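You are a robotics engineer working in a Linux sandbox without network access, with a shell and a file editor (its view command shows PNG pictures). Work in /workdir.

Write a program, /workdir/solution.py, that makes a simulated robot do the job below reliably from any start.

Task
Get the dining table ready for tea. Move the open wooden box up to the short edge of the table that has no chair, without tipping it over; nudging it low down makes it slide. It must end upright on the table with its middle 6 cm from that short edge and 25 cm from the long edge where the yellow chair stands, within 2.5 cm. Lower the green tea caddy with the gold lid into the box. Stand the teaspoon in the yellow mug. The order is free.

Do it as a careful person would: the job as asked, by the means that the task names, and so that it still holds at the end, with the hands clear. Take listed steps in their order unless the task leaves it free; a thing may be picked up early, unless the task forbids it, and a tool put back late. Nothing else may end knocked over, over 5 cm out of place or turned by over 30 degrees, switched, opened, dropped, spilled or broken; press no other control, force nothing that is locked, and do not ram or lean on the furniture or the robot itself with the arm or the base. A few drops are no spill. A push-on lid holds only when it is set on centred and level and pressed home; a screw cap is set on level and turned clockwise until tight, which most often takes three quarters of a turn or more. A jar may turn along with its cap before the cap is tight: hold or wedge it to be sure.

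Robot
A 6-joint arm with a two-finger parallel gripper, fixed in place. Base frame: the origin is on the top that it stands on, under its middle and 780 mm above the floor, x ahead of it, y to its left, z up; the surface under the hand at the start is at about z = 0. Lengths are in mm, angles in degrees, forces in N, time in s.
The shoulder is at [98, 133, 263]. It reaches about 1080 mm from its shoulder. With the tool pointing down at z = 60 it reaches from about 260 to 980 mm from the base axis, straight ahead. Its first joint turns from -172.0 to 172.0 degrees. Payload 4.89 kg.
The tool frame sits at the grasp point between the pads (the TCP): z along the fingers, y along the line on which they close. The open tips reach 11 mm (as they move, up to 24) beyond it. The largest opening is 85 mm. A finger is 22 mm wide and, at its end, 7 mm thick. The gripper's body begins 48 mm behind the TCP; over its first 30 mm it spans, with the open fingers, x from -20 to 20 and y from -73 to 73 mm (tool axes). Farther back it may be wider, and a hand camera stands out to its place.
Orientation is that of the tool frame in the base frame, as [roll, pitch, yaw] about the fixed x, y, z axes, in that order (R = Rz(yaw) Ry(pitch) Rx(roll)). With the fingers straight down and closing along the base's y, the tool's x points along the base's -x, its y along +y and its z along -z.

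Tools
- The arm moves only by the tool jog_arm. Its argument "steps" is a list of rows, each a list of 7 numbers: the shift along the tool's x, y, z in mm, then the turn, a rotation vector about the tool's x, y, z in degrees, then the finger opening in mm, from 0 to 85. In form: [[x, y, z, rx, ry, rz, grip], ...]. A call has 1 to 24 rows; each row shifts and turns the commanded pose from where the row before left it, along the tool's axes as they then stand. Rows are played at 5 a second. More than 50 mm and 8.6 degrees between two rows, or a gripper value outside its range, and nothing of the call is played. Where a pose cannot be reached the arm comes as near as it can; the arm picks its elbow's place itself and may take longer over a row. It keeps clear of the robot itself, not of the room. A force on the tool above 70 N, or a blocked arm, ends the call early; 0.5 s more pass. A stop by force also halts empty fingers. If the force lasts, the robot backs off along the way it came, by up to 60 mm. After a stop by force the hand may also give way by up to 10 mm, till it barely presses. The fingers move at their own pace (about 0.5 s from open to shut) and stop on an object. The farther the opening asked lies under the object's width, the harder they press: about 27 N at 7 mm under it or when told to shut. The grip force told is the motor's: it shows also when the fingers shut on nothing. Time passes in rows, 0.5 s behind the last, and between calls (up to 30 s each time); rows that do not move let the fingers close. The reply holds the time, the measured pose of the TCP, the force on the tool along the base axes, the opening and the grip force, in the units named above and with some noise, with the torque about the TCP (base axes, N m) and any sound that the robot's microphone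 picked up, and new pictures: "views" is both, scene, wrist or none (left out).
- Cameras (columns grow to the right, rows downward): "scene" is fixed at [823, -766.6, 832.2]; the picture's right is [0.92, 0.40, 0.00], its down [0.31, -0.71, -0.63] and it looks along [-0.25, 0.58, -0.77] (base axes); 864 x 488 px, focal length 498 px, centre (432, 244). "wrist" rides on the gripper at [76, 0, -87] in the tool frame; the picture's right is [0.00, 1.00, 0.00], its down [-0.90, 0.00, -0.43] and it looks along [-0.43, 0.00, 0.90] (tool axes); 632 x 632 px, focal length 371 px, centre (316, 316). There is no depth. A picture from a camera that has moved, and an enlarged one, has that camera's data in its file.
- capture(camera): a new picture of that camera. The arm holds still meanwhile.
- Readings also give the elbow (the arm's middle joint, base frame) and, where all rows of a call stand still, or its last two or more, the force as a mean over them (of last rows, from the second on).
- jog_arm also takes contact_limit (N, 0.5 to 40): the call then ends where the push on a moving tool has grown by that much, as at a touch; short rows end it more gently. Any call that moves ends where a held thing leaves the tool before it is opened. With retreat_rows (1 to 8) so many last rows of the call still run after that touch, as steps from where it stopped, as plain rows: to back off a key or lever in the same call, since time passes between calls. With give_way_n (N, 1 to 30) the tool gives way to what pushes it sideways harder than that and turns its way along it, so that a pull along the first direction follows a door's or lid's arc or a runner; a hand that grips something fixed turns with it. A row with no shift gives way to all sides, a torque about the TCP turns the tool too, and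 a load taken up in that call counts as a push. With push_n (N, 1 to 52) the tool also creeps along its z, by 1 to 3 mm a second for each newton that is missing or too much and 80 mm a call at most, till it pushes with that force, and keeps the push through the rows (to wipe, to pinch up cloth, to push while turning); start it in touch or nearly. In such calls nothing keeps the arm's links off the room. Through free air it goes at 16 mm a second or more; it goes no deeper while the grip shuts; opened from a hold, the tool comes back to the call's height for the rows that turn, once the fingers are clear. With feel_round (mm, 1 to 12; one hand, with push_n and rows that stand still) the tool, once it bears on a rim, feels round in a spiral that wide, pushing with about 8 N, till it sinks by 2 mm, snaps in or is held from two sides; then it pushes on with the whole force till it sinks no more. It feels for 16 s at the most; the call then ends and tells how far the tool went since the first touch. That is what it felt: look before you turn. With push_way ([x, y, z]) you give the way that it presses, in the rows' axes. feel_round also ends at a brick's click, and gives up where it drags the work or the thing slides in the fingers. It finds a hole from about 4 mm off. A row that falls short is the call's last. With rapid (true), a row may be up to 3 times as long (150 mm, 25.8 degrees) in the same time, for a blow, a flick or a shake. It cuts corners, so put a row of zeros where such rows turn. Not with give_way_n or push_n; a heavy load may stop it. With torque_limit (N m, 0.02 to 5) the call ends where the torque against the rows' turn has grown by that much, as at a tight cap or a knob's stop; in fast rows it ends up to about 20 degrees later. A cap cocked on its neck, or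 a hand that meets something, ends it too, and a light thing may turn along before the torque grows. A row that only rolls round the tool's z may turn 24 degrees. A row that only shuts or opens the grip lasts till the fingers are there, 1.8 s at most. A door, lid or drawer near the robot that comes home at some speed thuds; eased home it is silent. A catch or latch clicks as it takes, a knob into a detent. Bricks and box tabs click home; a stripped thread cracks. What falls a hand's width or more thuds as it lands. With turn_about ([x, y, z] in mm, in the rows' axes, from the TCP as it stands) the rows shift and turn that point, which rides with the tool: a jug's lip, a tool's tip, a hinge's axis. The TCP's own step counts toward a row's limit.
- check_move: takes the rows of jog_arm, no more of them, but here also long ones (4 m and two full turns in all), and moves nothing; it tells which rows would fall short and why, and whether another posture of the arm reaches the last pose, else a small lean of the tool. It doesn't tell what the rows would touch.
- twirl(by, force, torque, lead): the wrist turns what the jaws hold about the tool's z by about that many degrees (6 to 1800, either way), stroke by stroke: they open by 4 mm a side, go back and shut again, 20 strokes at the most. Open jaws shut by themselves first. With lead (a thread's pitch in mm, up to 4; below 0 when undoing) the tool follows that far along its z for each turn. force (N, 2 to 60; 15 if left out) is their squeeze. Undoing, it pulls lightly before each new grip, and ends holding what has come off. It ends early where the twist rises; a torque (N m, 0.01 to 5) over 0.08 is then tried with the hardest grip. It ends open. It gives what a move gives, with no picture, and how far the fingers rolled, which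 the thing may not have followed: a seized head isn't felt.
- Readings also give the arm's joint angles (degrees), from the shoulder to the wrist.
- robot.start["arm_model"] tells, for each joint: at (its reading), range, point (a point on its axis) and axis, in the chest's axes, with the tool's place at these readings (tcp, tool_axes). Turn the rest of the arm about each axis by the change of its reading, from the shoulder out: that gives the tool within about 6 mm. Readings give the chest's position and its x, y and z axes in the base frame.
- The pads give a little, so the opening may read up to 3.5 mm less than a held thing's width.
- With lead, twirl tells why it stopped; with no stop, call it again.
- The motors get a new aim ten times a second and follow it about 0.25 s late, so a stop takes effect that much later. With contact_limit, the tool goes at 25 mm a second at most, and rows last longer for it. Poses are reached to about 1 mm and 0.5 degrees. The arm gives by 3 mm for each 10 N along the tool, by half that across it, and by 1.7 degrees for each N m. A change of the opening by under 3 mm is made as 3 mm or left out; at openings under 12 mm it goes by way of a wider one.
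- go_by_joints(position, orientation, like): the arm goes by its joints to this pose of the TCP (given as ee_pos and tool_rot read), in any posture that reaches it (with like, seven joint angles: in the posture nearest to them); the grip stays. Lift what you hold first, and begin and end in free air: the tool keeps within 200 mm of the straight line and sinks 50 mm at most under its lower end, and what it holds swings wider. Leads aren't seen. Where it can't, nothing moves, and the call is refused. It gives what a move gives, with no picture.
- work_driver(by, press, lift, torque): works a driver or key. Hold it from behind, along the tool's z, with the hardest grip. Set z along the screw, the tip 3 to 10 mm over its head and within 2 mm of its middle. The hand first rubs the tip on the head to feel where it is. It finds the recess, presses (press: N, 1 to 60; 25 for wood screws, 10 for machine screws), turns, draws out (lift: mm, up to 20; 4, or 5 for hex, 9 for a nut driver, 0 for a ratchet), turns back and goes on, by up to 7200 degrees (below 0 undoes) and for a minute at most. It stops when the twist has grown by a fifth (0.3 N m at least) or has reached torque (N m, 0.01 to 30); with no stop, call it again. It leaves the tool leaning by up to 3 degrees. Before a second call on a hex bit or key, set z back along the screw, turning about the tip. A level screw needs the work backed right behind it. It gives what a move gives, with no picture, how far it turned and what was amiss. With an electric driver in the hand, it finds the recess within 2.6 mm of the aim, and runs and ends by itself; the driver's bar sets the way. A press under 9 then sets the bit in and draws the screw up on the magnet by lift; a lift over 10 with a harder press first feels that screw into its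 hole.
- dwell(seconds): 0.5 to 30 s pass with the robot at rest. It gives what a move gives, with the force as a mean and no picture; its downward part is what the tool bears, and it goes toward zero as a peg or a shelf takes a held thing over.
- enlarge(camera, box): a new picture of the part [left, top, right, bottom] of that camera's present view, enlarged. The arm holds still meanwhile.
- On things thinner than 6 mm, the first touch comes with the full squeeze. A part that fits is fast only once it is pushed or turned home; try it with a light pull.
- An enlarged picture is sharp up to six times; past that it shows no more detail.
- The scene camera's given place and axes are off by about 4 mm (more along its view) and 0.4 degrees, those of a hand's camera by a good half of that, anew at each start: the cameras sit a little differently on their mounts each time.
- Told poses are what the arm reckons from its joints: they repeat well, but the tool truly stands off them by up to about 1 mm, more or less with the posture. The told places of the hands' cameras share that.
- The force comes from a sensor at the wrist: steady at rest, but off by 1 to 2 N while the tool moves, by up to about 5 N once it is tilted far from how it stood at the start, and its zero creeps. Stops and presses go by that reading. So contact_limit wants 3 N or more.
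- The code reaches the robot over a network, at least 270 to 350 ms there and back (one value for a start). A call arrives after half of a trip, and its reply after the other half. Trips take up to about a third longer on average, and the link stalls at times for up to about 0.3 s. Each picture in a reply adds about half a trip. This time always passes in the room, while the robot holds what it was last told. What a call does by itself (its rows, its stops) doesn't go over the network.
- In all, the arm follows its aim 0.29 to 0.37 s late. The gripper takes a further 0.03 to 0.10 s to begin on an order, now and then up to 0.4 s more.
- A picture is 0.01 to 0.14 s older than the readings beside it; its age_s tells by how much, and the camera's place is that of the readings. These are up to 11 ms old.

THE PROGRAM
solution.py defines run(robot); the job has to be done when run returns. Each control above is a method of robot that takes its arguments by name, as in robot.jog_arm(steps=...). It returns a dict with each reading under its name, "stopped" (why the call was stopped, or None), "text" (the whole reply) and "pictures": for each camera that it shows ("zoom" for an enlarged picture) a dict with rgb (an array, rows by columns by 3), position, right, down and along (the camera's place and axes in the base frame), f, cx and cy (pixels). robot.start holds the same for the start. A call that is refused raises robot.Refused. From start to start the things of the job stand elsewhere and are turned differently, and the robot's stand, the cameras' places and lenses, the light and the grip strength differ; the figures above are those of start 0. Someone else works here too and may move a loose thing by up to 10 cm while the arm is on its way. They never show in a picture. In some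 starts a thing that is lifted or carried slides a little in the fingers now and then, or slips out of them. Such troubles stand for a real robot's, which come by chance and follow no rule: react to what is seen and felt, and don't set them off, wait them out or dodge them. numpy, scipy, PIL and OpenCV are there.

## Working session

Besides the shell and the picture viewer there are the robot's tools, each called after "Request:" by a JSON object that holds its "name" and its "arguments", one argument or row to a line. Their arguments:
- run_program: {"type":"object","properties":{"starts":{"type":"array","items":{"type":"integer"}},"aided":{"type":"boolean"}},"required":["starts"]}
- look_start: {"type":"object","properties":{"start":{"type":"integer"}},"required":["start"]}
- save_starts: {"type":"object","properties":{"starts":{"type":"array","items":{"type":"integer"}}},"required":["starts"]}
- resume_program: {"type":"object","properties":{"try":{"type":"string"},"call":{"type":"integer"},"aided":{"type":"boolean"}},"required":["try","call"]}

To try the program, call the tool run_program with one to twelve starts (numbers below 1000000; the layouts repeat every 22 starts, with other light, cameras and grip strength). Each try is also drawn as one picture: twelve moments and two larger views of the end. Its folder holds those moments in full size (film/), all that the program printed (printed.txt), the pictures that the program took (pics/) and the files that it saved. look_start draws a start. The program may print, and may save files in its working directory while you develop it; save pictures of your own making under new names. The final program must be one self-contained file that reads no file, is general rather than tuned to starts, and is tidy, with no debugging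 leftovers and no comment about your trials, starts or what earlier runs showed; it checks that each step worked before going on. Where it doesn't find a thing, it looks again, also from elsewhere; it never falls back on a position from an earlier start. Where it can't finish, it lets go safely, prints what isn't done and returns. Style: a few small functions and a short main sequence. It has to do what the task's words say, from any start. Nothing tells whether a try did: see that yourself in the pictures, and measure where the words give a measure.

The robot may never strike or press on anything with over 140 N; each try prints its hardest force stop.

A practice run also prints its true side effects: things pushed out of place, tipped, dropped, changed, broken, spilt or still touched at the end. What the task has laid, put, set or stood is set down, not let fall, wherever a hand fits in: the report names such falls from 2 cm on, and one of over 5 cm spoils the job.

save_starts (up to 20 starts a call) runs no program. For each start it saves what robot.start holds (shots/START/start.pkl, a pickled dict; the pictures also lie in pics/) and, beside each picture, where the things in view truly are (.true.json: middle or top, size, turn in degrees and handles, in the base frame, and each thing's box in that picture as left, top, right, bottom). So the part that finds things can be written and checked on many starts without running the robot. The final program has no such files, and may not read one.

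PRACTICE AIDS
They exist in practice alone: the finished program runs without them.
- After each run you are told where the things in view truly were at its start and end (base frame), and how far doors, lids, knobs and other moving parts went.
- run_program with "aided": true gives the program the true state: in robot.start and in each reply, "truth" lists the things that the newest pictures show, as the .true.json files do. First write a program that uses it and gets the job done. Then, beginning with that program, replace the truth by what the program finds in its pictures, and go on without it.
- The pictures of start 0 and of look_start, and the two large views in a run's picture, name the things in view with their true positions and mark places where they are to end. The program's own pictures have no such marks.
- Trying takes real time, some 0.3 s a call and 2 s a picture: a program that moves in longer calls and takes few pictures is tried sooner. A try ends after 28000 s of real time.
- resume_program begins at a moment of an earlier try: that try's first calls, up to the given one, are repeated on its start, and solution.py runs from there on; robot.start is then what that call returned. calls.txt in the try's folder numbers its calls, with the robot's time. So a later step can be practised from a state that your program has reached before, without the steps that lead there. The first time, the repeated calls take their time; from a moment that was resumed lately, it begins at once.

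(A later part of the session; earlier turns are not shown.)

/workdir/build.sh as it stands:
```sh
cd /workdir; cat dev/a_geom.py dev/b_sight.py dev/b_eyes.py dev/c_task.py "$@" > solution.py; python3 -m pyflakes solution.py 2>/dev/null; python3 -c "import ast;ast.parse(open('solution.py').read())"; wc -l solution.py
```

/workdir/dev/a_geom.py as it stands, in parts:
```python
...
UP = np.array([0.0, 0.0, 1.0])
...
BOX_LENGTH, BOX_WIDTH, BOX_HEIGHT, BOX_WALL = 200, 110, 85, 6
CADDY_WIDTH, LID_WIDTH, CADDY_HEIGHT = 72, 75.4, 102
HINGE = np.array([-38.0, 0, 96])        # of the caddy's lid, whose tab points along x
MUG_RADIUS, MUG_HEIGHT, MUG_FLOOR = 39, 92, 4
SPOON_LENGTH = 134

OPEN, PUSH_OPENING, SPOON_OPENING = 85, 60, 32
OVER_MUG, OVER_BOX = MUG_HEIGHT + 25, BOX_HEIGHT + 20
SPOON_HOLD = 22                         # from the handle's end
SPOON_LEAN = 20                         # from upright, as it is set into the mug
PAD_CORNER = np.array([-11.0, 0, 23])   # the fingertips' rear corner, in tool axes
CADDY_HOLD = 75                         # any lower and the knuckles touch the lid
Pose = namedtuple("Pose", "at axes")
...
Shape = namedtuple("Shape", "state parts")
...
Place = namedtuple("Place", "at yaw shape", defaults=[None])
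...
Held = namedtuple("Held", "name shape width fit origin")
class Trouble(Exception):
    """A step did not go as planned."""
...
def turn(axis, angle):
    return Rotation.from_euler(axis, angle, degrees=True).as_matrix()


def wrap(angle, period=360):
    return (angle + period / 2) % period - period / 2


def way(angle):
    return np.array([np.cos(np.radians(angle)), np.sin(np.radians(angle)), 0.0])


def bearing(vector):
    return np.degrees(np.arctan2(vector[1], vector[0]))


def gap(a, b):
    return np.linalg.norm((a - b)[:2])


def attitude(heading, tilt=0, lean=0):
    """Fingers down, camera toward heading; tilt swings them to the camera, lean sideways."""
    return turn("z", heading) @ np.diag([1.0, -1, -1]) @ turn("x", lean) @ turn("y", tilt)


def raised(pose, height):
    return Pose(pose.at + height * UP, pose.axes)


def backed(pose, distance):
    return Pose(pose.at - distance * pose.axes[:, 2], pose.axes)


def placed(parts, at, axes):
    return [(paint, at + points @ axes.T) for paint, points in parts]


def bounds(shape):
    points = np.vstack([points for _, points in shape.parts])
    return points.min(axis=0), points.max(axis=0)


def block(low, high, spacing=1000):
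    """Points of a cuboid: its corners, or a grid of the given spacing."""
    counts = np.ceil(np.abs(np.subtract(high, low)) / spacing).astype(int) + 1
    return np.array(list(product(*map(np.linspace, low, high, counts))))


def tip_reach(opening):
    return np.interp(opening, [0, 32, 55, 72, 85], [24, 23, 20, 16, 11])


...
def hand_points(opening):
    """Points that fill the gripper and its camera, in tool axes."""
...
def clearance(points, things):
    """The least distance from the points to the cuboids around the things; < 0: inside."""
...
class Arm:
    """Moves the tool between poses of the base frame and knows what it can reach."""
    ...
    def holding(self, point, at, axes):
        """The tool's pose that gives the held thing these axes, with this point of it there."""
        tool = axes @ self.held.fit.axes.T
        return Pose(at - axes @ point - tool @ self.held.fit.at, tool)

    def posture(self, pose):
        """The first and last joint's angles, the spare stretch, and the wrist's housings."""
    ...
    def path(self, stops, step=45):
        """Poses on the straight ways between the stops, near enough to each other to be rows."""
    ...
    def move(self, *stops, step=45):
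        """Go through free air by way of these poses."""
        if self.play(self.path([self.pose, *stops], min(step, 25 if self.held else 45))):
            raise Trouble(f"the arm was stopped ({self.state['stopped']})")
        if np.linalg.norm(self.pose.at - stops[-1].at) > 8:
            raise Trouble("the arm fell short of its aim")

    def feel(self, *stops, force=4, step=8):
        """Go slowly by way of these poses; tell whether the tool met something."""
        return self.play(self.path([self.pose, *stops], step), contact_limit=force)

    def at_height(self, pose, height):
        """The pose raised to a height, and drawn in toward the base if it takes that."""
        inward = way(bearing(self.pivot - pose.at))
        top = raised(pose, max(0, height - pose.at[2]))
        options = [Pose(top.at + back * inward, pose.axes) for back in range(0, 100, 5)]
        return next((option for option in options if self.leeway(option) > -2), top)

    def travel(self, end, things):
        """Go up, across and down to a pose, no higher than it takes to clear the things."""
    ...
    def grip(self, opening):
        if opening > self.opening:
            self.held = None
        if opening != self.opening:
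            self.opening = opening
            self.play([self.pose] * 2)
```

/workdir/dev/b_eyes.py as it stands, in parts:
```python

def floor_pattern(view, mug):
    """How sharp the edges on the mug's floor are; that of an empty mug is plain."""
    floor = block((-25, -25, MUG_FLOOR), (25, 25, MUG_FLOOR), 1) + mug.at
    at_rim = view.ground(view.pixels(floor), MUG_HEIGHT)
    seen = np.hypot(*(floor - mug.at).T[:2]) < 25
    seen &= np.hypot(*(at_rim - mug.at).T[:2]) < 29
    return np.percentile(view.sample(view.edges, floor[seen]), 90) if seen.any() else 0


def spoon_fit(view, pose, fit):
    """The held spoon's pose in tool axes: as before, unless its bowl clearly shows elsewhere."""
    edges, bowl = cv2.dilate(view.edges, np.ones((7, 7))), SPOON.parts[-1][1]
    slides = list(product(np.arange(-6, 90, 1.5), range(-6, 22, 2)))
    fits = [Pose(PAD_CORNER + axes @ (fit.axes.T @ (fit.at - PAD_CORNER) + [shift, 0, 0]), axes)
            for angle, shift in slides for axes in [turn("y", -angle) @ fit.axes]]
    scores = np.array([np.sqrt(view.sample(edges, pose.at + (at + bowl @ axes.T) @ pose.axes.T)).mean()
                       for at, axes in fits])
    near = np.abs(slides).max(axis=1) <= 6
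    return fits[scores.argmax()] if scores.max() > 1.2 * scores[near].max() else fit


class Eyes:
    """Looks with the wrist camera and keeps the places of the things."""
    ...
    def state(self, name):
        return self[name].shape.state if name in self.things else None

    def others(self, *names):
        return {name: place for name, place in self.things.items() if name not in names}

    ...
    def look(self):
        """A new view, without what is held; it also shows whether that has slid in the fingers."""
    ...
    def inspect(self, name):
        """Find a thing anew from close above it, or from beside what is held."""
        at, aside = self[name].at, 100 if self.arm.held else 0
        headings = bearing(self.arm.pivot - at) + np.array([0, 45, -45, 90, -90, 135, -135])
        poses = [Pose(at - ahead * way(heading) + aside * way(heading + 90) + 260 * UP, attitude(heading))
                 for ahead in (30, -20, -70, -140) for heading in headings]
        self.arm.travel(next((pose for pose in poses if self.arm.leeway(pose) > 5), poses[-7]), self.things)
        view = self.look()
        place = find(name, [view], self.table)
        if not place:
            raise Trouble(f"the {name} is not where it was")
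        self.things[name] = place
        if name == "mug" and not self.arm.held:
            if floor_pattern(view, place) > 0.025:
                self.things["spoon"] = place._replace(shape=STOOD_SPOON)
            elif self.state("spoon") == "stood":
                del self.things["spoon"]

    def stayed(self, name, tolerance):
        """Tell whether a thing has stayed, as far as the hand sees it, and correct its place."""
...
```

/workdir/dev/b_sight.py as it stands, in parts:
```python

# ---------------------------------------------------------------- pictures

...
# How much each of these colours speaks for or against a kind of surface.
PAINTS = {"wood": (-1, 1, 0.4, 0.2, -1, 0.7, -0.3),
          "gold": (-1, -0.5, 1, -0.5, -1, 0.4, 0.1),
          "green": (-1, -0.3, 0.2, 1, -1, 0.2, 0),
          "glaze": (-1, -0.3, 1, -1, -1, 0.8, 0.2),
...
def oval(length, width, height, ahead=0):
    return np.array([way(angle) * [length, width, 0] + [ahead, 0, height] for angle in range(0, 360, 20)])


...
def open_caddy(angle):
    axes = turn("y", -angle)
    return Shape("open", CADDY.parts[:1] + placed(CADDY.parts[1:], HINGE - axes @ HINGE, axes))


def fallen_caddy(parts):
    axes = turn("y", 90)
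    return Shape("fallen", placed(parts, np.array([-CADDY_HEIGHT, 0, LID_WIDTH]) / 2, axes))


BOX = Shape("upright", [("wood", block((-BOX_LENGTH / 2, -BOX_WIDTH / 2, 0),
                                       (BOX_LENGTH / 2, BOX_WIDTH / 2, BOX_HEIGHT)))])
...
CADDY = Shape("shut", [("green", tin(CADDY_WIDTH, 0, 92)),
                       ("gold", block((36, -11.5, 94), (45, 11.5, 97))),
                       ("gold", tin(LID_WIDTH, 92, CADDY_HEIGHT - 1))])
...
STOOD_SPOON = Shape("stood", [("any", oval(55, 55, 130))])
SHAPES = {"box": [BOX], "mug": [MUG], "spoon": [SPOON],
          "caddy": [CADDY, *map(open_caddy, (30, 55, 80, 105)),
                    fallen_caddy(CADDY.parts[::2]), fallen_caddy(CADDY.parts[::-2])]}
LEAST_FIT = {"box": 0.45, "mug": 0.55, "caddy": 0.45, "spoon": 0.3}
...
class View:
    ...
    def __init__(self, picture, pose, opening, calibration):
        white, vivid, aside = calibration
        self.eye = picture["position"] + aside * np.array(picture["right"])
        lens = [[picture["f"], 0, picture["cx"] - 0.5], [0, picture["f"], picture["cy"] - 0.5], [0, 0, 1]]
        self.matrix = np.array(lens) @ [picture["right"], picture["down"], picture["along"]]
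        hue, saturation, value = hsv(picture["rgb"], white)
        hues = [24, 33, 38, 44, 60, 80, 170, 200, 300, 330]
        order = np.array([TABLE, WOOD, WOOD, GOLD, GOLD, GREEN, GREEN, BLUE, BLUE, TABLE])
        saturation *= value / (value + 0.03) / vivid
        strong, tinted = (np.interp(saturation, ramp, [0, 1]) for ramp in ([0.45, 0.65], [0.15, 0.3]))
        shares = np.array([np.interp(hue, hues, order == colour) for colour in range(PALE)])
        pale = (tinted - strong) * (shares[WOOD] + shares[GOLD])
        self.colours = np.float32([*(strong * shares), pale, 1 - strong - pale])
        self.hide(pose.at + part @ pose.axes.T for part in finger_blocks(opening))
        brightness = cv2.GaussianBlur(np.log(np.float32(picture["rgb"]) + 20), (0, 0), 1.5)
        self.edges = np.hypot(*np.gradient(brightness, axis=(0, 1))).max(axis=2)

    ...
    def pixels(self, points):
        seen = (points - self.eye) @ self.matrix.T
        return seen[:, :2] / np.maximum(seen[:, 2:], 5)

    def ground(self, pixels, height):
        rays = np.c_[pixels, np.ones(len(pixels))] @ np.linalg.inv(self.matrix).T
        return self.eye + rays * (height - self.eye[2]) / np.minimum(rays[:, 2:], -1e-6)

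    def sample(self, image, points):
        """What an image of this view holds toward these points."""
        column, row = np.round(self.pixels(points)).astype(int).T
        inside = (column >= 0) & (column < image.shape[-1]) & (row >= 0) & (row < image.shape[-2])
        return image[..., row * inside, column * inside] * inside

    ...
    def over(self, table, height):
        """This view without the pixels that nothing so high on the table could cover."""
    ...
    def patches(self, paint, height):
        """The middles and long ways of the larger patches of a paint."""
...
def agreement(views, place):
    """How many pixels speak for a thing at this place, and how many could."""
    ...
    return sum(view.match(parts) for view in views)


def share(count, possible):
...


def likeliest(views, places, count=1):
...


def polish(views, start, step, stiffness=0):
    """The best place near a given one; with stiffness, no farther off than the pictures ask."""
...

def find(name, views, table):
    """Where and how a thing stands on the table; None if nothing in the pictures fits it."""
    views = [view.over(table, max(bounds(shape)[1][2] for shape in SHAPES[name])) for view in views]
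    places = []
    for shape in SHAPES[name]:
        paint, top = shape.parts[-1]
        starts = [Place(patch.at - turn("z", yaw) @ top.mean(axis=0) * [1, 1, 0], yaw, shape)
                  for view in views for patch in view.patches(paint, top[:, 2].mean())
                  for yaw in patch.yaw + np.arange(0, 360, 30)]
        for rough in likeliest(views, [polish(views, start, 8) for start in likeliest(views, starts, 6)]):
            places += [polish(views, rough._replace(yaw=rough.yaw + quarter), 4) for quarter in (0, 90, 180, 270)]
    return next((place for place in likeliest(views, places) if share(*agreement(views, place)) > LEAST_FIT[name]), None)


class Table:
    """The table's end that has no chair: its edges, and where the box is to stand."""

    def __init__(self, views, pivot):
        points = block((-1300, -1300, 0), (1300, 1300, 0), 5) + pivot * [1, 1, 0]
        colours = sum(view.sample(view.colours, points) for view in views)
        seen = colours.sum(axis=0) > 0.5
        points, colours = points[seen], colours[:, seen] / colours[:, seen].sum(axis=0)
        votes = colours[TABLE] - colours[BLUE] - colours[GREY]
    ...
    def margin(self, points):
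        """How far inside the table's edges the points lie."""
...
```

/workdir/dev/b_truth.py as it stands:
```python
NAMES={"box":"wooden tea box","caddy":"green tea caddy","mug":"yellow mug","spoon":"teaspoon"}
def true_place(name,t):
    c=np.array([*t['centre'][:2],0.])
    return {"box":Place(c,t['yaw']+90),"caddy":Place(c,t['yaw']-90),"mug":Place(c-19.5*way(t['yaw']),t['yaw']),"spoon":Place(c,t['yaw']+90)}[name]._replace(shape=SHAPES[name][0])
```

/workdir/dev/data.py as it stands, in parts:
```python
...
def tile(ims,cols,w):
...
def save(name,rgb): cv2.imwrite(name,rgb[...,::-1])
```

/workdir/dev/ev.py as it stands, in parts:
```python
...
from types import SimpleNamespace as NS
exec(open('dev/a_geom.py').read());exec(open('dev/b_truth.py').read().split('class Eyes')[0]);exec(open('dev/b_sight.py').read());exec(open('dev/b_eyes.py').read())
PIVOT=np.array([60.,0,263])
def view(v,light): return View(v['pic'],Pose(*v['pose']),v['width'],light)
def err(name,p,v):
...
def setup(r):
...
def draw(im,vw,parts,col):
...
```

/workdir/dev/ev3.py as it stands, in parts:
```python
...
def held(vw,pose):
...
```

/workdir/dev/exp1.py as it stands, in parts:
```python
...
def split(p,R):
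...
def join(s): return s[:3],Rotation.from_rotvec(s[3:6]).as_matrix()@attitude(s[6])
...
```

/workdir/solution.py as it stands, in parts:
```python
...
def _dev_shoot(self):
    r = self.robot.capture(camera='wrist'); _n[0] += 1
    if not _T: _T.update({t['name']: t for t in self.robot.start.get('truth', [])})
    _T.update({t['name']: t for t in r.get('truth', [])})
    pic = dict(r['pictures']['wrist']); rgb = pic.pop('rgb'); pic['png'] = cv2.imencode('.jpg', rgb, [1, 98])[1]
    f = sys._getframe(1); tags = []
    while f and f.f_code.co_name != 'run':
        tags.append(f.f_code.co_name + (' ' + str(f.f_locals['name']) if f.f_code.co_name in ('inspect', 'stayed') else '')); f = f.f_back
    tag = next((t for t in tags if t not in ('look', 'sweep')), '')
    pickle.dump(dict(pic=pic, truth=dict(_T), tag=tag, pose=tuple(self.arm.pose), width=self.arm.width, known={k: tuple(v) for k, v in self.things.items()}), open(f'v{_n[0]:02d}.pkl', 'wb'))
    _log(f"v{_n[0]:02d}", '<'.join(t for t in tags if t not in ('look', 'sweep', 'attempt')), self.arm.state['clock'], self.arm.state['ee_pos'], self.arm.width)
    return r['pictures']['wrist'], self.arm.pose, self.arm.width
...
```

```bash
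cd /workdir && python3 - <<'E'
def edit(f,*pairs):
    s=open(f).read()
    for a,b in pairs:
        assert s.count(a)==1,a
        s=s.replace(a,b)
    open(f,'w').write(s)
edit('dev/b_sight.py',('+ 20), (0, 0), 1.5)','+ 50), (0, 0), 1.5)'),('axis=(0, 1))).max(axis=2)','axis=(0, 1))).mean(axis=2)'))
edit('dev/b_eyes.py',('''def floor_pattern(view, mug):
    """How sharp the edges on the mug's floor are; that of an empty mug is plain."""
    floor = block((-25, -25, MUG_FLOOR), (25, 25, MUG_FLOOR), 1) + mug.at
    at_rim = view.ground(view.pixels(floor), MUG_HEIGHT)
    seen = np.hypot(*(floor - mug.at).T[:2]) < 25
    seen &= np.hypot(*(at_rim - mug.at).T[:2]) < 29
    return np.percentile(view.sample(view.edges, floor[seen]), 90) if seen.any() else 0
''','''def floor_pattern(view, mug):
    """How sharp the edges on the mug's floor are; that of an empty mug is plain."""
    floor = np.vstack([oval(radius, radius, MUG_FLOOR) for radius in range(4, 19)]) + mug.at
    seen = gap(view.ground(view.pixels(floor), MUG_HEIGHT), mug.at) < 27
    return np.percentile(view.sample(view.edges, floor[seen]), 90) if seen.any() else 0
'''),('''        if name == "mug" and not self.arm.held:
            if floor_pattern(view, place) > 0.025:
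                self.things["spoon"] = place._replace(shape=STOOD_SPOON)
            elif self.state("spoon") == "stood":
                del self.things["spoon"]
''','''        if name == "mug" and self.state("spoon") != "lying" and not self.arm.held:
            self.things.pop("spoon", None)
            if floor_pattern(view, place) > 0.045:
                self.things["spoon"] = place._replace(shape=STOOD_SPOON)
'''))
edit('dev/a_geom.py',('np.linalg.norm((a - b)[:2])','np.linalg.norm((a - b)[..., :2], axis=-1)'))
E
cat > dev/c_task.py <<'E'


# ---------------------------------------------------------------- handling

def roomiest(arm, options, hover, things, purpose):
    """Of (pose, merit) options, the pose that best leaves room to come down to it."""
    rooms = [arm.room([raised(pose, height) for height in np.linspace(0, hover, 4)], things)
             for pose, _ in options]
    scores = [min(room, 20) + merit if room > 2 else -np.inf for room, (_, merit) in zip(rooms, options)]
    if max(scores) == -np.inf:
        raise Trouble(f"there is no room to {purpose}")
    return options[np.argmax(scores)][0]


def free_spots(arm, eyes):
    """Points of the table near the hand that lie well off its edges and its things."""
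    spots = block((-300, -300, 0), (300, 300, 0), 50) + arm.pose.at * [1, 1, 0]
    return sorted(spots, key=lambda spot: 0.2 * gap(spot, arm.pose.at) - min(
        150, eyes.table.margin(spot), clearance(spot[None], eyes.things), gap(spot, arm.pivot) - 300))[:8]


def approach(arm, eyes, name, plan, hover, low=0):
    """Come down to a pose planned on a thing, which may get moved meanwhile."""
    confirmed = 0
    for _ in range(6):
        arm.travel(raised(plan(arm, eyes), hover), eyes.things)
        if eyes.stayed(name, 15) or confirmed:
            pose = plan(arm, eyes)
            arm.travel(raised(pose, hover), eyes.things)
            if not arm.feel(raised(pose, low)) and (eyes.stayed(name, 7) or confirmed > 1):
                return pose
            arm.move(raised(pose, hover))
        before = eyes[name]
        eyes.inspect(name)
        confirmed = confirmed + 1 if gap(before.at, eyes[name].at) < 6 else 0
    raise Trouble(f"the way to the {name} is blocked")


def take(arm, eyes, name, opening, widths):
    """Shut the fingers on a thing, which centres it between them, and make sure of the grip."""
    arm.grip(opening)
    if not widths[0] < arm.width < widths[1]:
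        raise Trouble(f"the fingers did not get the {name}")
    place, (at, axes) = eyes.things.pop(name), arm.pose
    yaw = place.yaw + wrap(bearing(axes[:, 1]) - place.yaw, 90)
    fit = Pose((place.at - at) @ axes * [1, 0, 1], axes.T @ turn("z", yaw))
    arm.held = Held(name, place.shape, arm.width, fit, arm.pose)


def set_down(arm, depth, force=4):
    """Lower what is held until it stands."""
    if not arm.feel(raised(arm.pose, -depth), force=force, step=3):
        raise Trouble(f"the {arm.held.name} did not come to stand")


def release(arm, opening):
    arm.grip(opening)
    clear = backed(arm.pose, 60)
    arm.move(clear, arm.at_height(clear, clear.at[2] + 50), step=20)


def let_go(arm, eyes):
    """Set what is held down on the table, and raise the open hand."""
    if arm.held and arm.held.shape.state == "hanging":
        land_caddy(arm, eyes)
    elif arm.held:
        arm.travel(raised(arm.held.origin, 120), eyes.things)
        arm.feel(raised(arm.held.origin, -5), step=5)
    arm.grip(min(OPEN, max(arm.opening, arm.width + 20)))
    arm.move(arm.at_height(arm.pose, 240))


# ---------------------------------------------------------------- the spoon

def plan_spoon_grip(arm, eyes):
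    """A pinch near the handle's end, tilted toward the bowl as far as there is room."""
    spoon = eyes["spoon"]
    hold = spoon.at - (SPOON_LENGTH / 2 - SPOON_HOLD) * way(spoon.yaw)
    options = [(Pose(hold - axes @ PAD_CORNER, axes), 0.5 * tilt - 0.7 * abs(askew))
               for tilt, askew in product((30, 20, 10, 0, -10), (0, 6, -6, 12, -12))
               for axes in [attitude(spoon.yaw + askew, tilt)]]
    return roomiest(arm, options, 120, eyes.others("spoon"), "pinch the spoon")


def plan_spoon_stand(arm, eyes):
    """The pose that stands the held spoon on the mug's floor, leaning as it will stay."""
    mug, options = eyes["mug"], []
    for aside in range(-120, 121, 20):
        heading = bearing(arm.pivot - mug.at) + aside
        pose = arm.holding([SPOON_LENGTH / 2, 0, 5], mug.at + 12 * way(heading) + MUG_FLOOR * UP,
                           turn("z", heading) @ turn("y", 90 - SPOON_LEAN))
        options.append((pose, -0.05 * abs(aside)))
    return roomiest(arm, options, OVER_MUG, eyes.others("mug"), "stand the spoon in the mug")


def pick_spoon(arm, eyes):
    """Find the table with the fingertips on both sides of the handle, and pinch it."""
    arm.grip(SPOON_OPENING)
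    pose = approach(arm, eyes, "spoon", plan_spoon_grip, 110, 14)
    if not arm.feel(raised(pose, -6), step=2) or arm.pose.at[2] > pose.at[2] + 9:
        raise Trouble("the fingertips did not find the table")
    arm.move(raised(arm.pose, 1))
    take(arm, eyes, "spoon", 0, (4, 18))
    arm.move(raised(arm.pose, 40), step=15)


def stand_spoon(arm, eyes):
    """Take the spoon by its handle and set it down in the mug, bowl first."""
    eyes.inspect("mug")
    if spoon_stands(eyes):
        return
    pick_spoon(arm, eyes)
    approach(arm, eyes, "mug", plan_spoon_stand, OVER_MUG, 30)
    set_down(arm, 50, force=3)
    eyes.things["spoon"] = eyes["mug"]._replace(shape=STOOD_SPOON)
    release(arm, SPOON_OPENING)
    eyes.inspect("mug")


# ---------------------------------------------------------------- the caddy

def upright_poses(arm, at, yaw):
    """The two poses with the fingers down and closing across a yaw, the less wound one favoured."""
    poses = [Pose(at, attitude(heading)) for heading in (yaw, yaw + 180)]
    return [(pose, -0.01 * abs(arm.posture(pose)[1])) for pose in poses]


def plan_caddy_grip(arm, eyes):
    """The pose that takes the caddy by the two sides that have neither tab nor hinge."""
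    options = upright_poses(arm, eyes["caddy"].at + CADDY_HOLD * UP, eyes["caddy"].yaw)
    return roomiest(arm, options, OVER_BOX, eyes.others("caddy"), "take the caddy")


def plan_caddy_drop(arm, eyes):
    """The pose that stands the caddy amid the box, the fingers toward its ends."""
    options = upright_poses(arm, eyes["box"].at + (CADDY_HOLD + BOX_WALL) * UP, eyes["box"].yaw + 90)
    return roomiest(arm, options, OVER_BOX, eyes.others("box", "caddy"), "lower the caddy into the box")


def lower_caddy(arm, eyes):
    """Lower the caddy into the box until it stands on the box's floor."""
    eyes.inspect("box")
    mend_caddy(arm, eyes)
    if caddy_is_in(eyes):
        return
    arm.grip(OPEN)
    plan_caddy_drop(arm, eyes)
    approach(arm, eyes, "caddy", plan_caddy_grip, 65)
    take(arm, eyes, "caddy", CADDY_GRIP, (68, 80))
    arm.move(raised(arm.pose, OVER_BOX), step=15)
    eyes.look()
    approach(arm, eyes, "box", plan_caddy_drop, OVER_BOX, 35)
    set_down(arm, 45, force=5)
    eyes.things["caddy"] = Place(eyes["box"].at, eyes["box"].yaw + 90, CADDY)
    release(arm, OPEN)
    eyes.inspect("caddy")


def land_caddy(arm, eyes):
    """Touch down a caddy that hangs by its lid, and draw its hinge back until it stands."""
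    back = -way(bearing(arm.pose.axes @ arm.held.fit.axes[:, 0]))
    options = [(Pose(spot - 60 * back + CADDY_HOLD * UP, arm.pose.axes), -rank)
               for rank, spot in enumerate(free_spots(arm, eyes))]
    pose = roomiest(arm, options, 140, eyes.things, "set the caddy down")
    arm.travel(raised(pose, 140), eyes.things)
    arm.feel(raised(pose, -5), force=3, step=5)
    at, axes = arm.pose
    arm.feel(*[Pose(at + drawn * back - drawn ** 2 / 240 * UP, axes) for drawn in (20, 40, 60)], force=8)


def plan_fallen_grip(arm, eyes):
    """A grip on the lying caddy's body, the hand leaning toward the lid."""
    caddy = eyes["caddy"]
    at = caddy.at + 5 * way(caddy.yaw) + 63 * UP
    options = [(Pose(at, attitude(caddy.yaw, -35)), 5), (Pose(at, attitude(caddy.yaw + 180, 35)), 0)]
    return roomiest(arm, options, 65, eyes.others("caddy"), "take the fallen caddy")


def right_caddy(arm, eyes):
    """Lift a fallen caddy, turn its lid up and set it down."""
    arm.grip(OPEN)
    approach(arm, eyes, "caddy", plan_fallen_grip, 65)
    take(arm, eyes, "caddy", CADDY_GRIP, (66, 80))
    arm.move(raised(arm.pose, 50), step=15)
    foot = np.array([-CADDY_HEIGHT, 0, LID_WIDTH]) / 2
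    options = [(arm.holding(foot, spot, turn("z", yaw) @ turn("y", -90)), -rank, spot, yaw)
               for rank, spot in enumerate(free_spots(arm, eyes)) for yaw in range(0, 360, 30)]
    pose = roomiest(arm, [option[:2] for option in options], 110, eyes.things, "stand the caddy up")
    spot = pose.at + pose.axes @ (arm.held.fit.at + arm.held.fit.axes @ foot)
    arm.travel(raised(pose, 40), eyes.things)
    set_down(arm, 55)
    eyes.things["caddy"] = Place(spot, 0, CADDY)
    release(arm, OPEN)


def shut_caddy(arm, eyes):
    """Sweep an open lid shut from behind its hinge, and press it home."""
    caddy = eyes["caddy"]
    hinge = caddy.at + turn("z", caddy.yaw) @ HINGE + BOX_WALL * caddy_is_in(eyes) * UP
    axes = attitude(bearing(arm.pivot - caddy.at))
    stops = [Pose(hinge + ahead * way(caddy.yaw) + (up + tip_reach(0)) * UP, axes)
             for ahead, up in ((-75, 95), (-75, 55), (20, 55), (42, 35), (52, 15), (52, -5))]
    arm.grip(0)
    arm.travel(stops[0], eyes.things)
    arm.feel(*stops[1:], force=7, step=4)
    arm.move(arm.at_height(arm.pose, 220))


def mend_caddy(arm, eyes):
    """Make sure that the caddy stands with its lid shut; after a slip it may not."""
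    for _ in range(4):
        eyes.inspect("caddy")
        if eyes.state("caddy") == "shut":
            return
        (right_caddy if eyes.state("caddy") == "fallen" else shut_caddy)(arm, eyes)
    raise Trouble("the caddy does not stand with its lid shut")


# ---------------------------------------------------------------- the box

def box_track(box, goal, side):
    """The box's places on a gentle curve that ends level with the goal, or at it."""
    most = abs((goal.at - box.at) @ way(box.yaw + side)) / 8
    twist = np.clip(wrap(goal.yaw - box.yaw, 180), -most, most)
    ahead = turn("z", box.yaw + side + twist / 2)
    length = max(1, (goal.at - box.at) @ way(box.yaw + side + twist))
    swerve = np.clip((goal.at - box.at) @ ahead[:, 1] / length, -length / 2400, length / 2400)
    track = []
    for part in np.linspace(0, 1, 12):
        bow = part * (1 - part)
        aside = swerve * part ** 2 * (3 - 2 * part) - np.radians(twist) * bow / 2
        track.append(Place(box.at + length * ahead @ [part, aside, 0],
                           box.yaw + twist * part + np.degrees(6 * swerve * bow), BOX))
    return track


def pushing(box, side, lean, back=0):
    """The pose with two fingertips low on one wall of the box, or so far back from it."""
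    depth = back + (BOX_WIDTH if side % 180 else BOX_LENGTH) / 2
    axes = attitude(box.yaw + side + 180, -15, lean)
    tips = axes @ [-11, 0, tip_reach(PUSH_OPENING)]
    lowest = (hand_points(PUSH_OPENING) @ axes[2]).min()
    return Pose(box.at - depth * way(box.yaw + side) - tips * [1, 1, 0] + (12 - lowest) * UP, axes)


def rate_push(arm, box, goal, side, things):
    """A push on one wall: its merit (< 0: no room), its poses, and the box's new place."""
    track, options = box_track(box, goal, side), []
    swept = np.vstack([place.at + block(*bounds(BOX), 25) @ turn("z", place.yaw).T for place in track])
    for lean in (0, 15, -15, 30, -30):
        poses = [pushing(box, side, lean, 14)] + [pushing(place, side, lean) for place in track]
        room = arm.room(poses + [raised(poses[0], 60), raised(poses[0], 110), raised(poses[-1], 110)], things)
        options.append((min(room, clearance(swept, things), 20) - 0.2 * abs(lean), poses, track[-1]))
    return max(options, key=lambda option: option[0])


def plan_push(arm, eyes):
    """The first of the one or two pushes that take the box to its goal: poses and new place."""
    box, goal = eyes["box"], eyes.table.goal
    things = eyes.others("box", "caddy" if caddy_is_in(eyes) else None)
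    misses = {side: (goal.at - box.at) @ way(box.yaw + side) for side in (0, 180, 90, 270)}
    sides = [side for side, miss in misses.items() if miss >= min(5, max(misses.values()))]
    options = []
    for rank, side in enumerate(sides):
        merit, poses, after = rate_push(arm, box, goal, side, things)
        rest = [rate_push(arm, after, goal, other, things)[0] for other in sides
                if other != side and gap(after.at, goal.at) > 5]
        if merit > 0:
            options.append((min([merit, *rest]) - 5 * rank, poses, after))
    if not options:
        raise Trouble("there is no room to push the box")
    return max(options, key=lambda option: option[0])[1:]


def slide_box(arm, eyes):
    """Nudge the box low down, along and then toward the short edge."""
    for _ in range(6):
        eyes.inspect("box")
        if box_is_there(eyes, 8):
            return
        arm.grip(PUSH_OPENING)
        first = approach(arm, eyes, "box", lambda arm, eyes: plan_push(arm, eyes)[0][0], 110)
        poses, after = plan_push(arm, eyes)
        if gap(poses[0].at, first.at) > 25:
            raise Trouble("the box needs another push than was planned")
        if arm.feel(*poses[1:], force=15, step=15):
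            raise Trouble("the box met something")
        clear = Pose(arm.pose.at + 14 * way(bearing(arm.pose.axes[:, 0])), arm.pose.axes)
        arm.move(clear, arm.at_height(clear, clear.at[2] + 110), step=25)
        if caddy_is_in(eyes):
            eyes.things["caddy"] = eyes["caddy"]._replace(at=after.at)
        eyes.things["box"] = after


# ---------------------------------------------------------------- the job

def spoon_stands(eyes):
    return eyes.state("spoon") == "stood"


def caddy_is_in(eyes):
    return {"caddy", "box"} <= eyes.things.keys() and clearance(eyes["caddy"].at[None], {"box": eyes["box"]}) < -25


def caddy_is_done(eyes):
    return caddy_is_in(eyes) and eyes.state("caddy") == "shut"


def box_is_there(eyes, tolerance=14):
    return "box" in eyes.things and gap(eyes["box"].at, eyes.table.goal.at) < tolerance


STEPS = [("stand the teaspoon in the mug", stand_spoon, spoon_stands),
         ("lower the caddy into the box", lower_caddy, caddy_is_done),
         ("move the box to the table's edge", slide_box, box_is_there)]


def attempt(step, *arguments):
    """Run a step; tell whether it went through."""
    try:
        step(*arguments)
    except Trouble as trouble:
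        print(f"Trouble: {trouble}.")
        return False
    return True


def run(robot):
    arm = Arm(robot)
    eyes = Eyes(robot, arm)
    attempt(eyes.survey)
    for _ in range(5):
        for _, step, is_done in STEPS:
            for _ in range(2):
                if not is_done(eyes) and not attempt(step, arm, eyes):
                    attempt(let_go, arm, eyes)
                    attempt(eyes.survey)
        attempt(eyes.survey)
        undone = [words for words, _, is_done in STEPS if not is_done(eyes)]
        if not undone:
            break
    print("Not done: " + "; ".join(undone) if undone else "The table is ready for tea.")
E
sed -i 's/^OPEN, PUSH_OPENING, SPOON_OPENING = 85, 60, 32/OPEN, PUSH_OPENING, SPOON_OPENING, CADDY_GRIP = 85, 60, 32, 60/' dev/a_geom.py
cat > dev/z_log.py <<'E'


import pickle, sys
_L = open('log.txt', 'w')
_n = [0]
_T = {}
def _log(*a): print(*a, file=_L, flush=True)
def _dev_shoot(self):
    r = self.robot.capture(camera='wrist'); _n[0] += 1
    if not _T: _T.update({t['name']: t for t in self.robot.start.get('truth', [])})
    old = dict(_T); _T.update({t['name']: t for t in r.get('truth', [])})
    ch = [f"[{k.split()[-1]} {t['centre']} y{t['yaw']} t{t['tilt']}]" for k, t in _T.items() if k in old and 'centre' in t and np.abs(np.subtract(t['centre'], old[k]['centre'])).max() > 2]
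    pic = dict(r['pictures']['wrist']); rgb = pic.pop('rgb'); pic['png'] = cv2.imencode('.jpg', rgb, [1, 98])[1]
    f = sys._getframe(1); tags = []
    while f and f.f_code.co_name != 'run':
        tags.append(f.f_code.co_name + (' ' + str(f.f_locals['name']) if f.f_code.co_name in ('inspect', 'stayed') else '')); f = f.f_back
    tags = [t for t in tags if t not in ('look', 'sweep', 'attempt', 'new')]
    h = self.arm.held
    pickle.dump(dict(pic=pic, truth=dict(_T), tag=(tags + [''])[0], pose=tuple(self.arm.pose), width=self.arm.width, held=h and (h.name, h.shape.state, tuple(h.fit)), known={k: (v.at, v.yaw, v.shape.state) for k, v in self.things.items()}), open(f'v{_n[0]:02d}.pkl', 'wb'))
    _log(f"v{_n[0]:02d}", '<'.join(tags[:1] + tags[-1:]), round(self.arm.state['clock']), np.round(self.arm.state['ee_pos']).astype(int), self.arm.width, *ch)
    return r['pictures']['wrist'], self.arm.pose, self.arm.width
Eyes.shoot = _dev_shoot
def _wrap(owner, name, fmt):
    old = owner[name] if isinstance(owner, dict) else getattr(owner, name)
    def new(*a, **k):
        r = old(*a, **k); _log('   ', name, fmt(a, k, r)); return r
    if isinstance(owner, dict): owner[name] = new
    else: setattr(owner, name, new)
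_p = lambda p: p and f"{p.at[:2].round(1)} {wrap(p.yaw):.1f} {p.shape.state}"
_wrap(globals(), 'find', lambda a, k, r: f"{a[0]} {_p(r)} {r and round(share(*agreement(a[1], r)), 2)}")
_wrap(Eyes, 'stayed', lambda a, k, r: f"{r} {_p(a[0].things[a[1]])}")
_wrap(globals(), 'floor_pattern', lambda a, k, r: f"{r:.3f}")
_wrap(globals(), 'spoon_fit', lambda a, k, r: 'same' if r is a[2] else f"SLID {a[2].at.round()} -> {r.at.round()}")
_wrap(Arm, 'feel', lambda a, k, r: f"{r} left {(a[0].pose.at - a[-1].at).round(1)} F{a[0].state['contact_force']} w{a[0].width}")
_attempt = attempt
def attempt(step, *a):
    r = _attempt(step, *a); _log('==', step.__name__, r); return r
E
sh build.sh dev/z_log.py
cat > dev/ev2.py <<'E'
exec(open('dev/ev.py').read())
for r in sorted(glob.glob(sys.argv[1])):
    t0=time.time();V,light,views,table=setup(r);s=r[5:]
    for name in SHAPES:
        p=find(name,views,table);d,a=err(name,p,V[3]);s+=f" {name} {p.shape.state[:2]} {d[:2].round(0)} {a:.0f} q{share(*agreement(views,p)):.2f}"
    print(s,f'{time.time()-t0:.1f}s')
E
python3 dev/ev2.py 'runs/0[01][785]_start*'
```

```text
995 solution.pyTraceback (most recent call last):
  File "/workdir/dev/ev2.py", line 3, in <module>
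    t0=time.time();V,light,views,table=setup(r);s=r[5:]
                                       ~~~~~^^^
  File "<string>", line 12, in setup
IndexError: list index out of range
```

```bash
cd /workdir && python3 dev/ev2.py 'runs/00[78]_start*'; python3 dev/ev2.py 'runs/015_start*'; cat > dev/oc.py <<'E'
exec(open('dev/ev.py').read())
V,light,views,table=setup('runs/015_start7');ims=[]
B={v['file'][-7:-4]:v for v in V}
vs=[view(B[k],light) for k in ('v29','v30','v31')]
p=find('caddy',vs,table);print(p.at,p.yaw,p.shape.state,[s is p.shape for s in SHAPES['caddy']],share(*agreement(vs,p)))
for k,vw in zip(('v29','v30'),vs):
    t=true_place('caddy',B[k]['truth']['green tea caddy']);c=vw.pixels(t.at[None]+80*UP)[0].astype(int)
    im=B[k]['pic']['rgb'].copy();ims.append(im[c[1]-70:c[1]+70,c[0]-70:c[0]+70].copy())
    draw(im,vw,placed(open_caddy(53).parts,t.at,turn('z',t.yaw)),(0,255,255))
    ims.append(im[c[1]-70:c[1]+70,c[0]-70:c[0]+70])
save('/tmp/m.png',tile(ims,4,400))
E
python3 dev/oc.py
```

```text
Traceback (most recent call last):
  File "/workdir/dev/ev2.py", line 5, in <module>
    p=find(name,views,table);d,a=err(name,p,V[3]);s+=f" {name} {p.shape.state[:2]} {d[:2].round(0)} {a:.0f} q{share(*agreement(views,p)):.2f}"
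                                 ~~~^^^^^^^^^^^^^
  File "<string>", line 9, in err
AttributeError: 'NoneType' object has no attribute 'at'
Traceback (most recent call last):
  File "/workdir/dev/ev2.py", line 5, in <module>
    p=find(name,views,table);d,a=err(name,p,V[3]);s+=f" {name} {p.shape.state[:2]} {d[:2].round(0)} {a:.0f} q{share(*agreement(views,p)):.2f}"
                                 ~~~^^^^^^^^^^^^^
  File "<string>", line 9, in err
AttributeError: 'NoneType' object has no attribute 'at'
Traceback (most recent call last):
  File "/workdir/dev/oc.py", line 5, in <module>
    p=find('caddy',vs,table);print(p.at,p.yaw,p.shape.state,[s is p.shape for s in SHAPES['caddy']],share(*agreement(vs,p)))
                                   ^^^^
AttributeError: 'NoneType' object has no attribute 'at'
```

View /tmp/m.png

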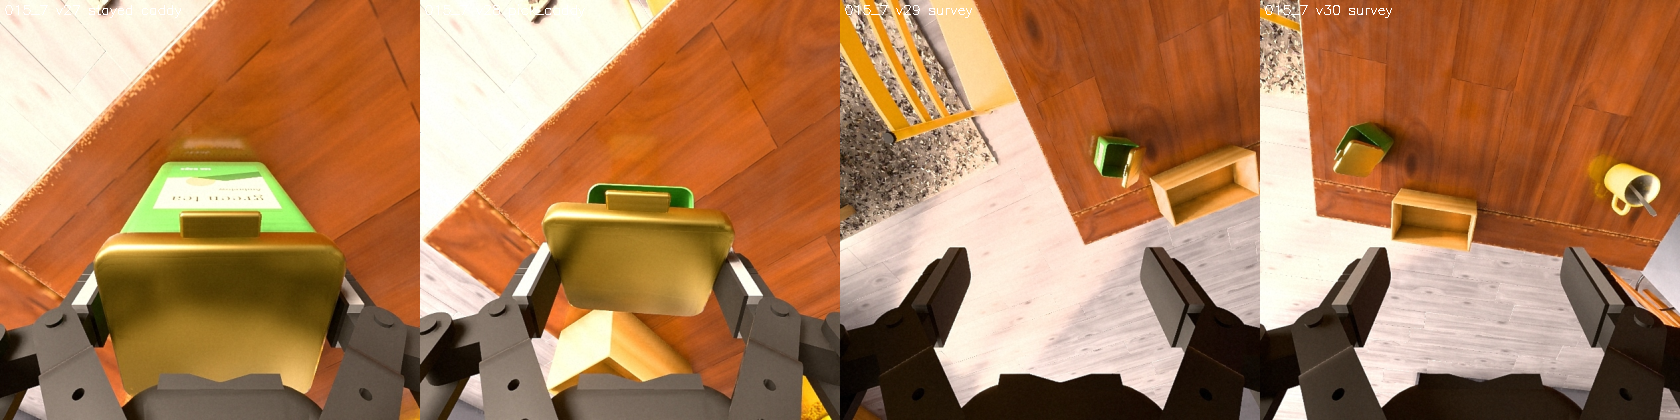

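```bash
cd /workdir && cat > dev/oc.py <<'E'
exec(open('dev/ev.py').read())
V,light,views,table=setup('runs/015_start7');ims=[]
B={v['file'][-7:-4]:v for v in V}
def each(name,views):
    views = [view.over(table, max(bounds(shape)[1][2] for shape in SHAPES[name])) for view in views]
    for shape in SHAPES[name]:
        paint, top = shape.parts[-1]
        starts = [Place(patch.at - turn("z", yaw) @ top.mean(axis=0) * [1, 1, 0], yaw, shape)
                  for view in views for patch in view.patches(paint, top[:, 2].mean())
                  for yaw in patch.yaw + np.arange(0, 360, 30)]
        for rough in likeliest(views, [polish(views, start, 8) for start in likeliest(views, starts, 6)]):
            p,=likeliest(views,[polish(views, rough._replace(yaw=rough.yaw + quarter), 4) for quarter in (0, 90, 180, 270)])
            print(name,shape.state,p.at.round(),round(wrap(p.yaw)),agreement(views,p).round())
for n in SHAPES: each(n,views)
vs=[view(B[k],light) for k in ('v29','v30','v31')]
each('caddy',vs)
for k,vw in zip(('v29','v30'),vs):
    t=true_place('caddy',B[k]['truth']['green tea caddy']);c=vw.pixels(t.at[None]+80*UP)[0].astype(int)
    im=B[k]['pic']['rgb'].copy();ims.append(im[c[1]-70:c[1]+70,c[0]-70:c[0]+70].copy())
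    draw(im,vw,placed(open_caddy(53).parts,t.at,turn('z',t.yaw)),(0,255,255))
    ims.append(im[c[1]-70:c[1]+70,c[0]-70:c[0]+70])
save('/tmp/m.png',tile(ims,4,400))
E
python3 dev/oc.py
```

```text
box upright [ 638. -521.    0.] 45 [24347. 27812.]
mug upright [830. -81.   0.] -48 [6340. 7706.]
spoon lying [-136.  569.    0.] -135 [237. 691.]
caddy shut [ 340. -547.    0.] -178 [6878. 9393.]
caddy open [ 340. -546.    0.] -87 [ 6454. 10509.]
caddy open [ 340. -549.    0.] -85 [ 6153. 10397.]
caddy open [ 340. -556.    0.] -89 [4815. 9607.]
caddy open [ 339. -559.    0.] -90 [2954. 9483.]
caddy fallen [ 100. -512.    0.] 23 [1667. 5772.]
caddy fallen [ 339. -562.    0.] 85 [1345. 9601.]
caddy shut [ 409. -536.    0.] -71 [1588. 8921.]
caddy open [ 411. -530.    0.] -171 [2298. 9371.]
caddy open [ 405. -529.    0.] -165 [3306. 9528.]
caddy open [  46. -432.    0.] -154 [1683. 4906.]
caddy open [  67. -454.    0.] -70 [1941. 6676.]
caddy fallen [ 406. -543.    0.] -81 [1992. 9211.]
caddy fallen [ 408. -543.    0.] 105 [1827. 9250.]
```

View /tmp/m.png

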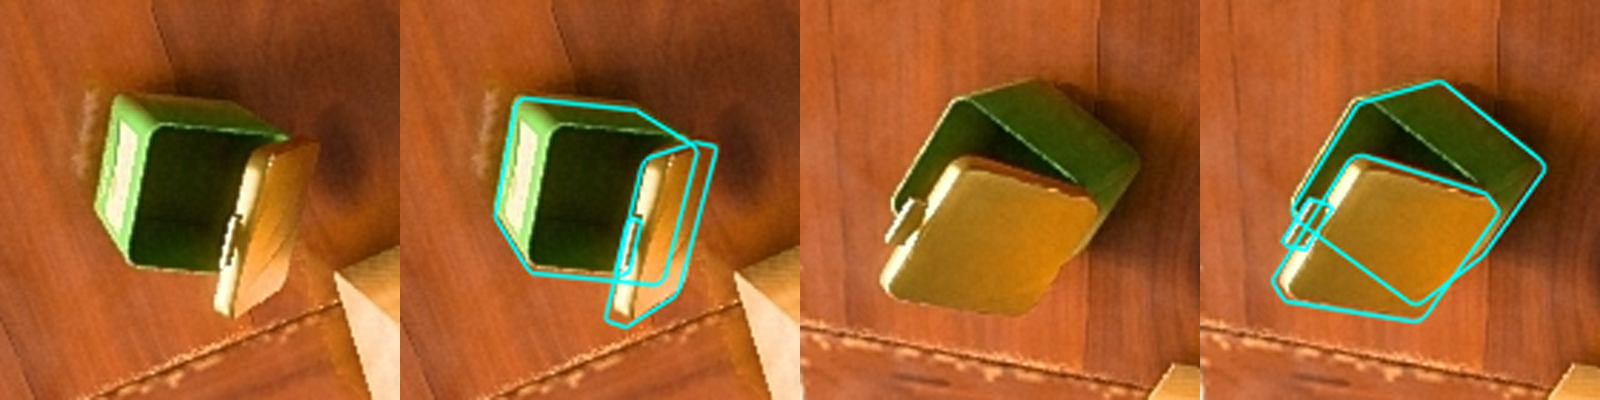

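```bash
cd /workdir && cat > dev/ed.py <<'E'
def edit(f,*pairs):
    s=open(f).read()
    for a,b in pairs:
        assert s.count(a)==1,(s.count(a),a)
        s=s.replace(a,b)
    open(f,'w').write(s)
def between(f,a,b,new):
    s=open(f).read();i=s.index(a);j=s.index(b,i) if b else len(s);open(f,'w').write(s[:i]+new+s[j:])
E
python3 - <<'E'
import sys;sys.path.insert(0,'dev')
from ed import *
between('dev/b_sight.py','def find(','class Table:','''def find(name, views, table):
    """Where and how a thing stands on the table; None if nothing in the pictures fits it."""
    views = [view.over(table, max(bounds(shape)[1][2] for shape in SHAPES[name])) for view in views]
    heights = {paint: points[:, 2].mean() for paint, points in SHAPES[name][0].parts if paint != "not steel"}
    patches = [patch for view in views for paint, height in heights.items()
               for patch in view.patches(paint, height) if table.margin(patch.at) > -20]
    places = []
    for shape in SHAPES[name]:
        starts = [Place(at, yaw + angle, shape) for at, yaw, _ in patches for angle in range(0, 360, 30)]
        for rough in likeliest(views, [polish(views, start, 8) for start in likeliest(views, starts, 6)]):
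            places += [polish(views, rough._replace(yaw=rough.yaw + quarter), 4) for quarter in (0, 90, 180, 270)]
    return next((place for place in likeliest(views, places) if share(*agreement(views, place)) > LEAST_FIT[name]), None)


''')
edit('dev/b_sight.py',('''          "green":''','''          "tilted gold": (-0.7, 0.4, 0.8, -0.7, -1, 0.4, 0),
          "green":'''),
('''    axes = turn("y", -angle)
    return Shape("open", CADDY.parts[:1] + placed(CADDY.parts[1:], HINGE - axes @ HINGE, axes))''',
'''    axes, lid = turn("y", -angle), [("tilted gold", CADDY.parts[-1][1])]
    return Shape("open", CADDY.parts[:1] + placed(lid, HINGE - axes @ HINGE, axes))'''),
('''def fallen_caddy(parts):
    axes = turn("y", 90)
    return Shape("fallen", placed(parts, np.array([-CADDY_HEIGHT, 0, LID_WIDTH]) / 2, axes))''',
'''def fallen_caddy(order):
    parts = [CADDY.parts[0], ("tilted gold", CADDY.parts[-1][1])]
    return Shape("fallen", placed(parts[::order], FOOT, turn("y", 90)))'''),
('fallen_caddy(CADDY.parts[::2]), fallen_caddy(CADDY.parts[::-2])','fallen_caddy(1), fallen_caddy(-1)'),
('''(30, 55, 80, 105)),
                    fallen''','''(35, 55, 80, 105)), fallen'''),
('"wood": (-1, 1,','"wood": (-2, 1,'))
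edit('dev/a_geom.py',('''MUG_RADIUS, MUG_HEIGHT, MUG_FLOOR =''','''FOOT = np.array([-51.0, 0, 37])         # the bottom of a fallen caddy, whose lid points along x
MUG_RADIUS, MUG_HEIGHT, MUG_FLOOR ='''))
edit('dev/c_task.py',('''    foot = np.array([-CADDY_HEIGHT, 0, LID_WIDTH]) / 2
    options = [(arm.holding(foot, spot, turn("z", yaw) @ turn("y", -90)), -rank, spot, yaw)
               for rank, spot in enumerate(free_spots(arm, eyes)) for yaw in range(0, 360, 30)]
    pose = roomiest(arm, [option[:2] for option in options], 110, eyes.things, "stand the caddy up")
    spot = pose.at + pose.axes @ (arm.held.fit.at + arm.held.fit.axes @ foot)
''','''    options = [(arm.holding(FOOT, spot, turn("z", yaw) @ turn("y", -90)), -rank)
               for rank, spot in enumerate(free_spots(arm, eyes)) for yaw in range(0, 360, 30)]
    pose = roomiest(arm, options, 110, eyes.things, "stand the caddy up")
    spot = pose.at + pose.axes @ (arm.held.fit.at + arm.held.fit.axes @ FOOT)
'''))
E
(python3 dev/ev2.py 'runs/00[78]_start*' > /tmp/a.txt &  python3 dev/ev2.py 'runs/015_start*'
cat > dev/ev3.py <<'E'
exec(open('dev/ev.py').read())
for r in sorted(glob.glob(sys.argv[1])):
    V,light,views,table=setup(r);s=r[5:]
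    for v in V[:70]:
        if v['tag']!='stayed box' or 70<v['width']<80: continue
        t=true_place('box',v['truth'][NAMES['box']]);vs=[view(v,light).over(table,85)]
        last=t._replace(at=t.at+[2,1,0]);c,_=agreement(vs,last);p=polish(vs,last,5,0.004*abs(c))
        s+=f" {'L' if v['pose'][0][2]<80 else 'h'}{gap(p.at,t.at):.0f}"
    print(s)
E
python3 dev/ev3.py 'runs/015_start*'; wait); cat /tmp/a.txt;  python3 dev/ev3.py 'runs/008_start*'
```

```text
015_start1 box up [-2. -2.] -0 q0.94 mug up [-2. -3.] -0 q0.91 spoon ly [-2. -2.] -1 q0.74 caddy sh [-2. -4.] 0 q0.86 10.2s
015_start15 box up [3. 1.] -0 q0.95 mug up [1. 0.] 0 q0.93 spoon ly [2. 3.] 1 q0.62 caddy sh [ 2. -1.] 1 q0.86 8.7s
015_start21 box up [-0.  5.] 1 q0.92 mug up [2. 3.] -1 q0.91 spoon ly [-0.  2.] 0 q0.71 caddy sh [1. 2.] 0 q0.82 7.5s
015_start7 box up [-6.  5.] -0 q0.87 mug up [-4.  3.] -3 q0.81 spoon ly [-4.  3.] 0 q0.70 caddy sh [-3.  2.] -2 q0.72 5.3s
015_start1 h3 L2 h3 L2 h3 L2 h2 L2
015_start15 h2 L2 h1 L28 h1 L26
015_start21 h2 L2
015_start7
007_start1 box up [-1. -2.] -0 q0.94 mug up [-1. -3.] -0 q0.91 spoon ly [-2. -1.] -1 q0.72 caddy sh [-1. -3.] 0 q0.86 8.3s
007_start11 box up [ 3. -1.] -1 q0.91 mug up [ 4. -2.] -1 q0.91 spoon ly [365. 332.] -11 q-0.08 caddy sh [ 3. -3.] 1 q0.80 6.9s
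007_start21 box up [0. 3.] 1 q0.92 mug up [2. 2.] 0 q0.91 spoon ly [-0.  2.] -0 q0.70 caddy sh [0. 2.] 1 q0.83 6.8s
008_start0 h2 h1
008_start10 h1 h3
008_start12 h0 h2
008_start13 h2 h2
008_start14 h1 h1
008_start2 h1 h2
008_start21
008_start3 h1 h3
008_start4 h2 h2
008_start5 h2 h2
008_start6 h3 h3
008_start9Traceback (most recent call last):
  File "/workdir/dev/ev2.py", line 5, in <module>
    p=find(name,views,table);d,a=err(name,p,V[3]);s+=f" {name} {p.shape.state[:2]} {d[:2].round(0)} {a:.0f} q{share(*agreement(views,p)):.2f}"
                                 ~~~^^^^^^^^^^^^^
  File "<string>", line 9, in err
AttributeError: 'NoneType' object has no attribute 'at'
```

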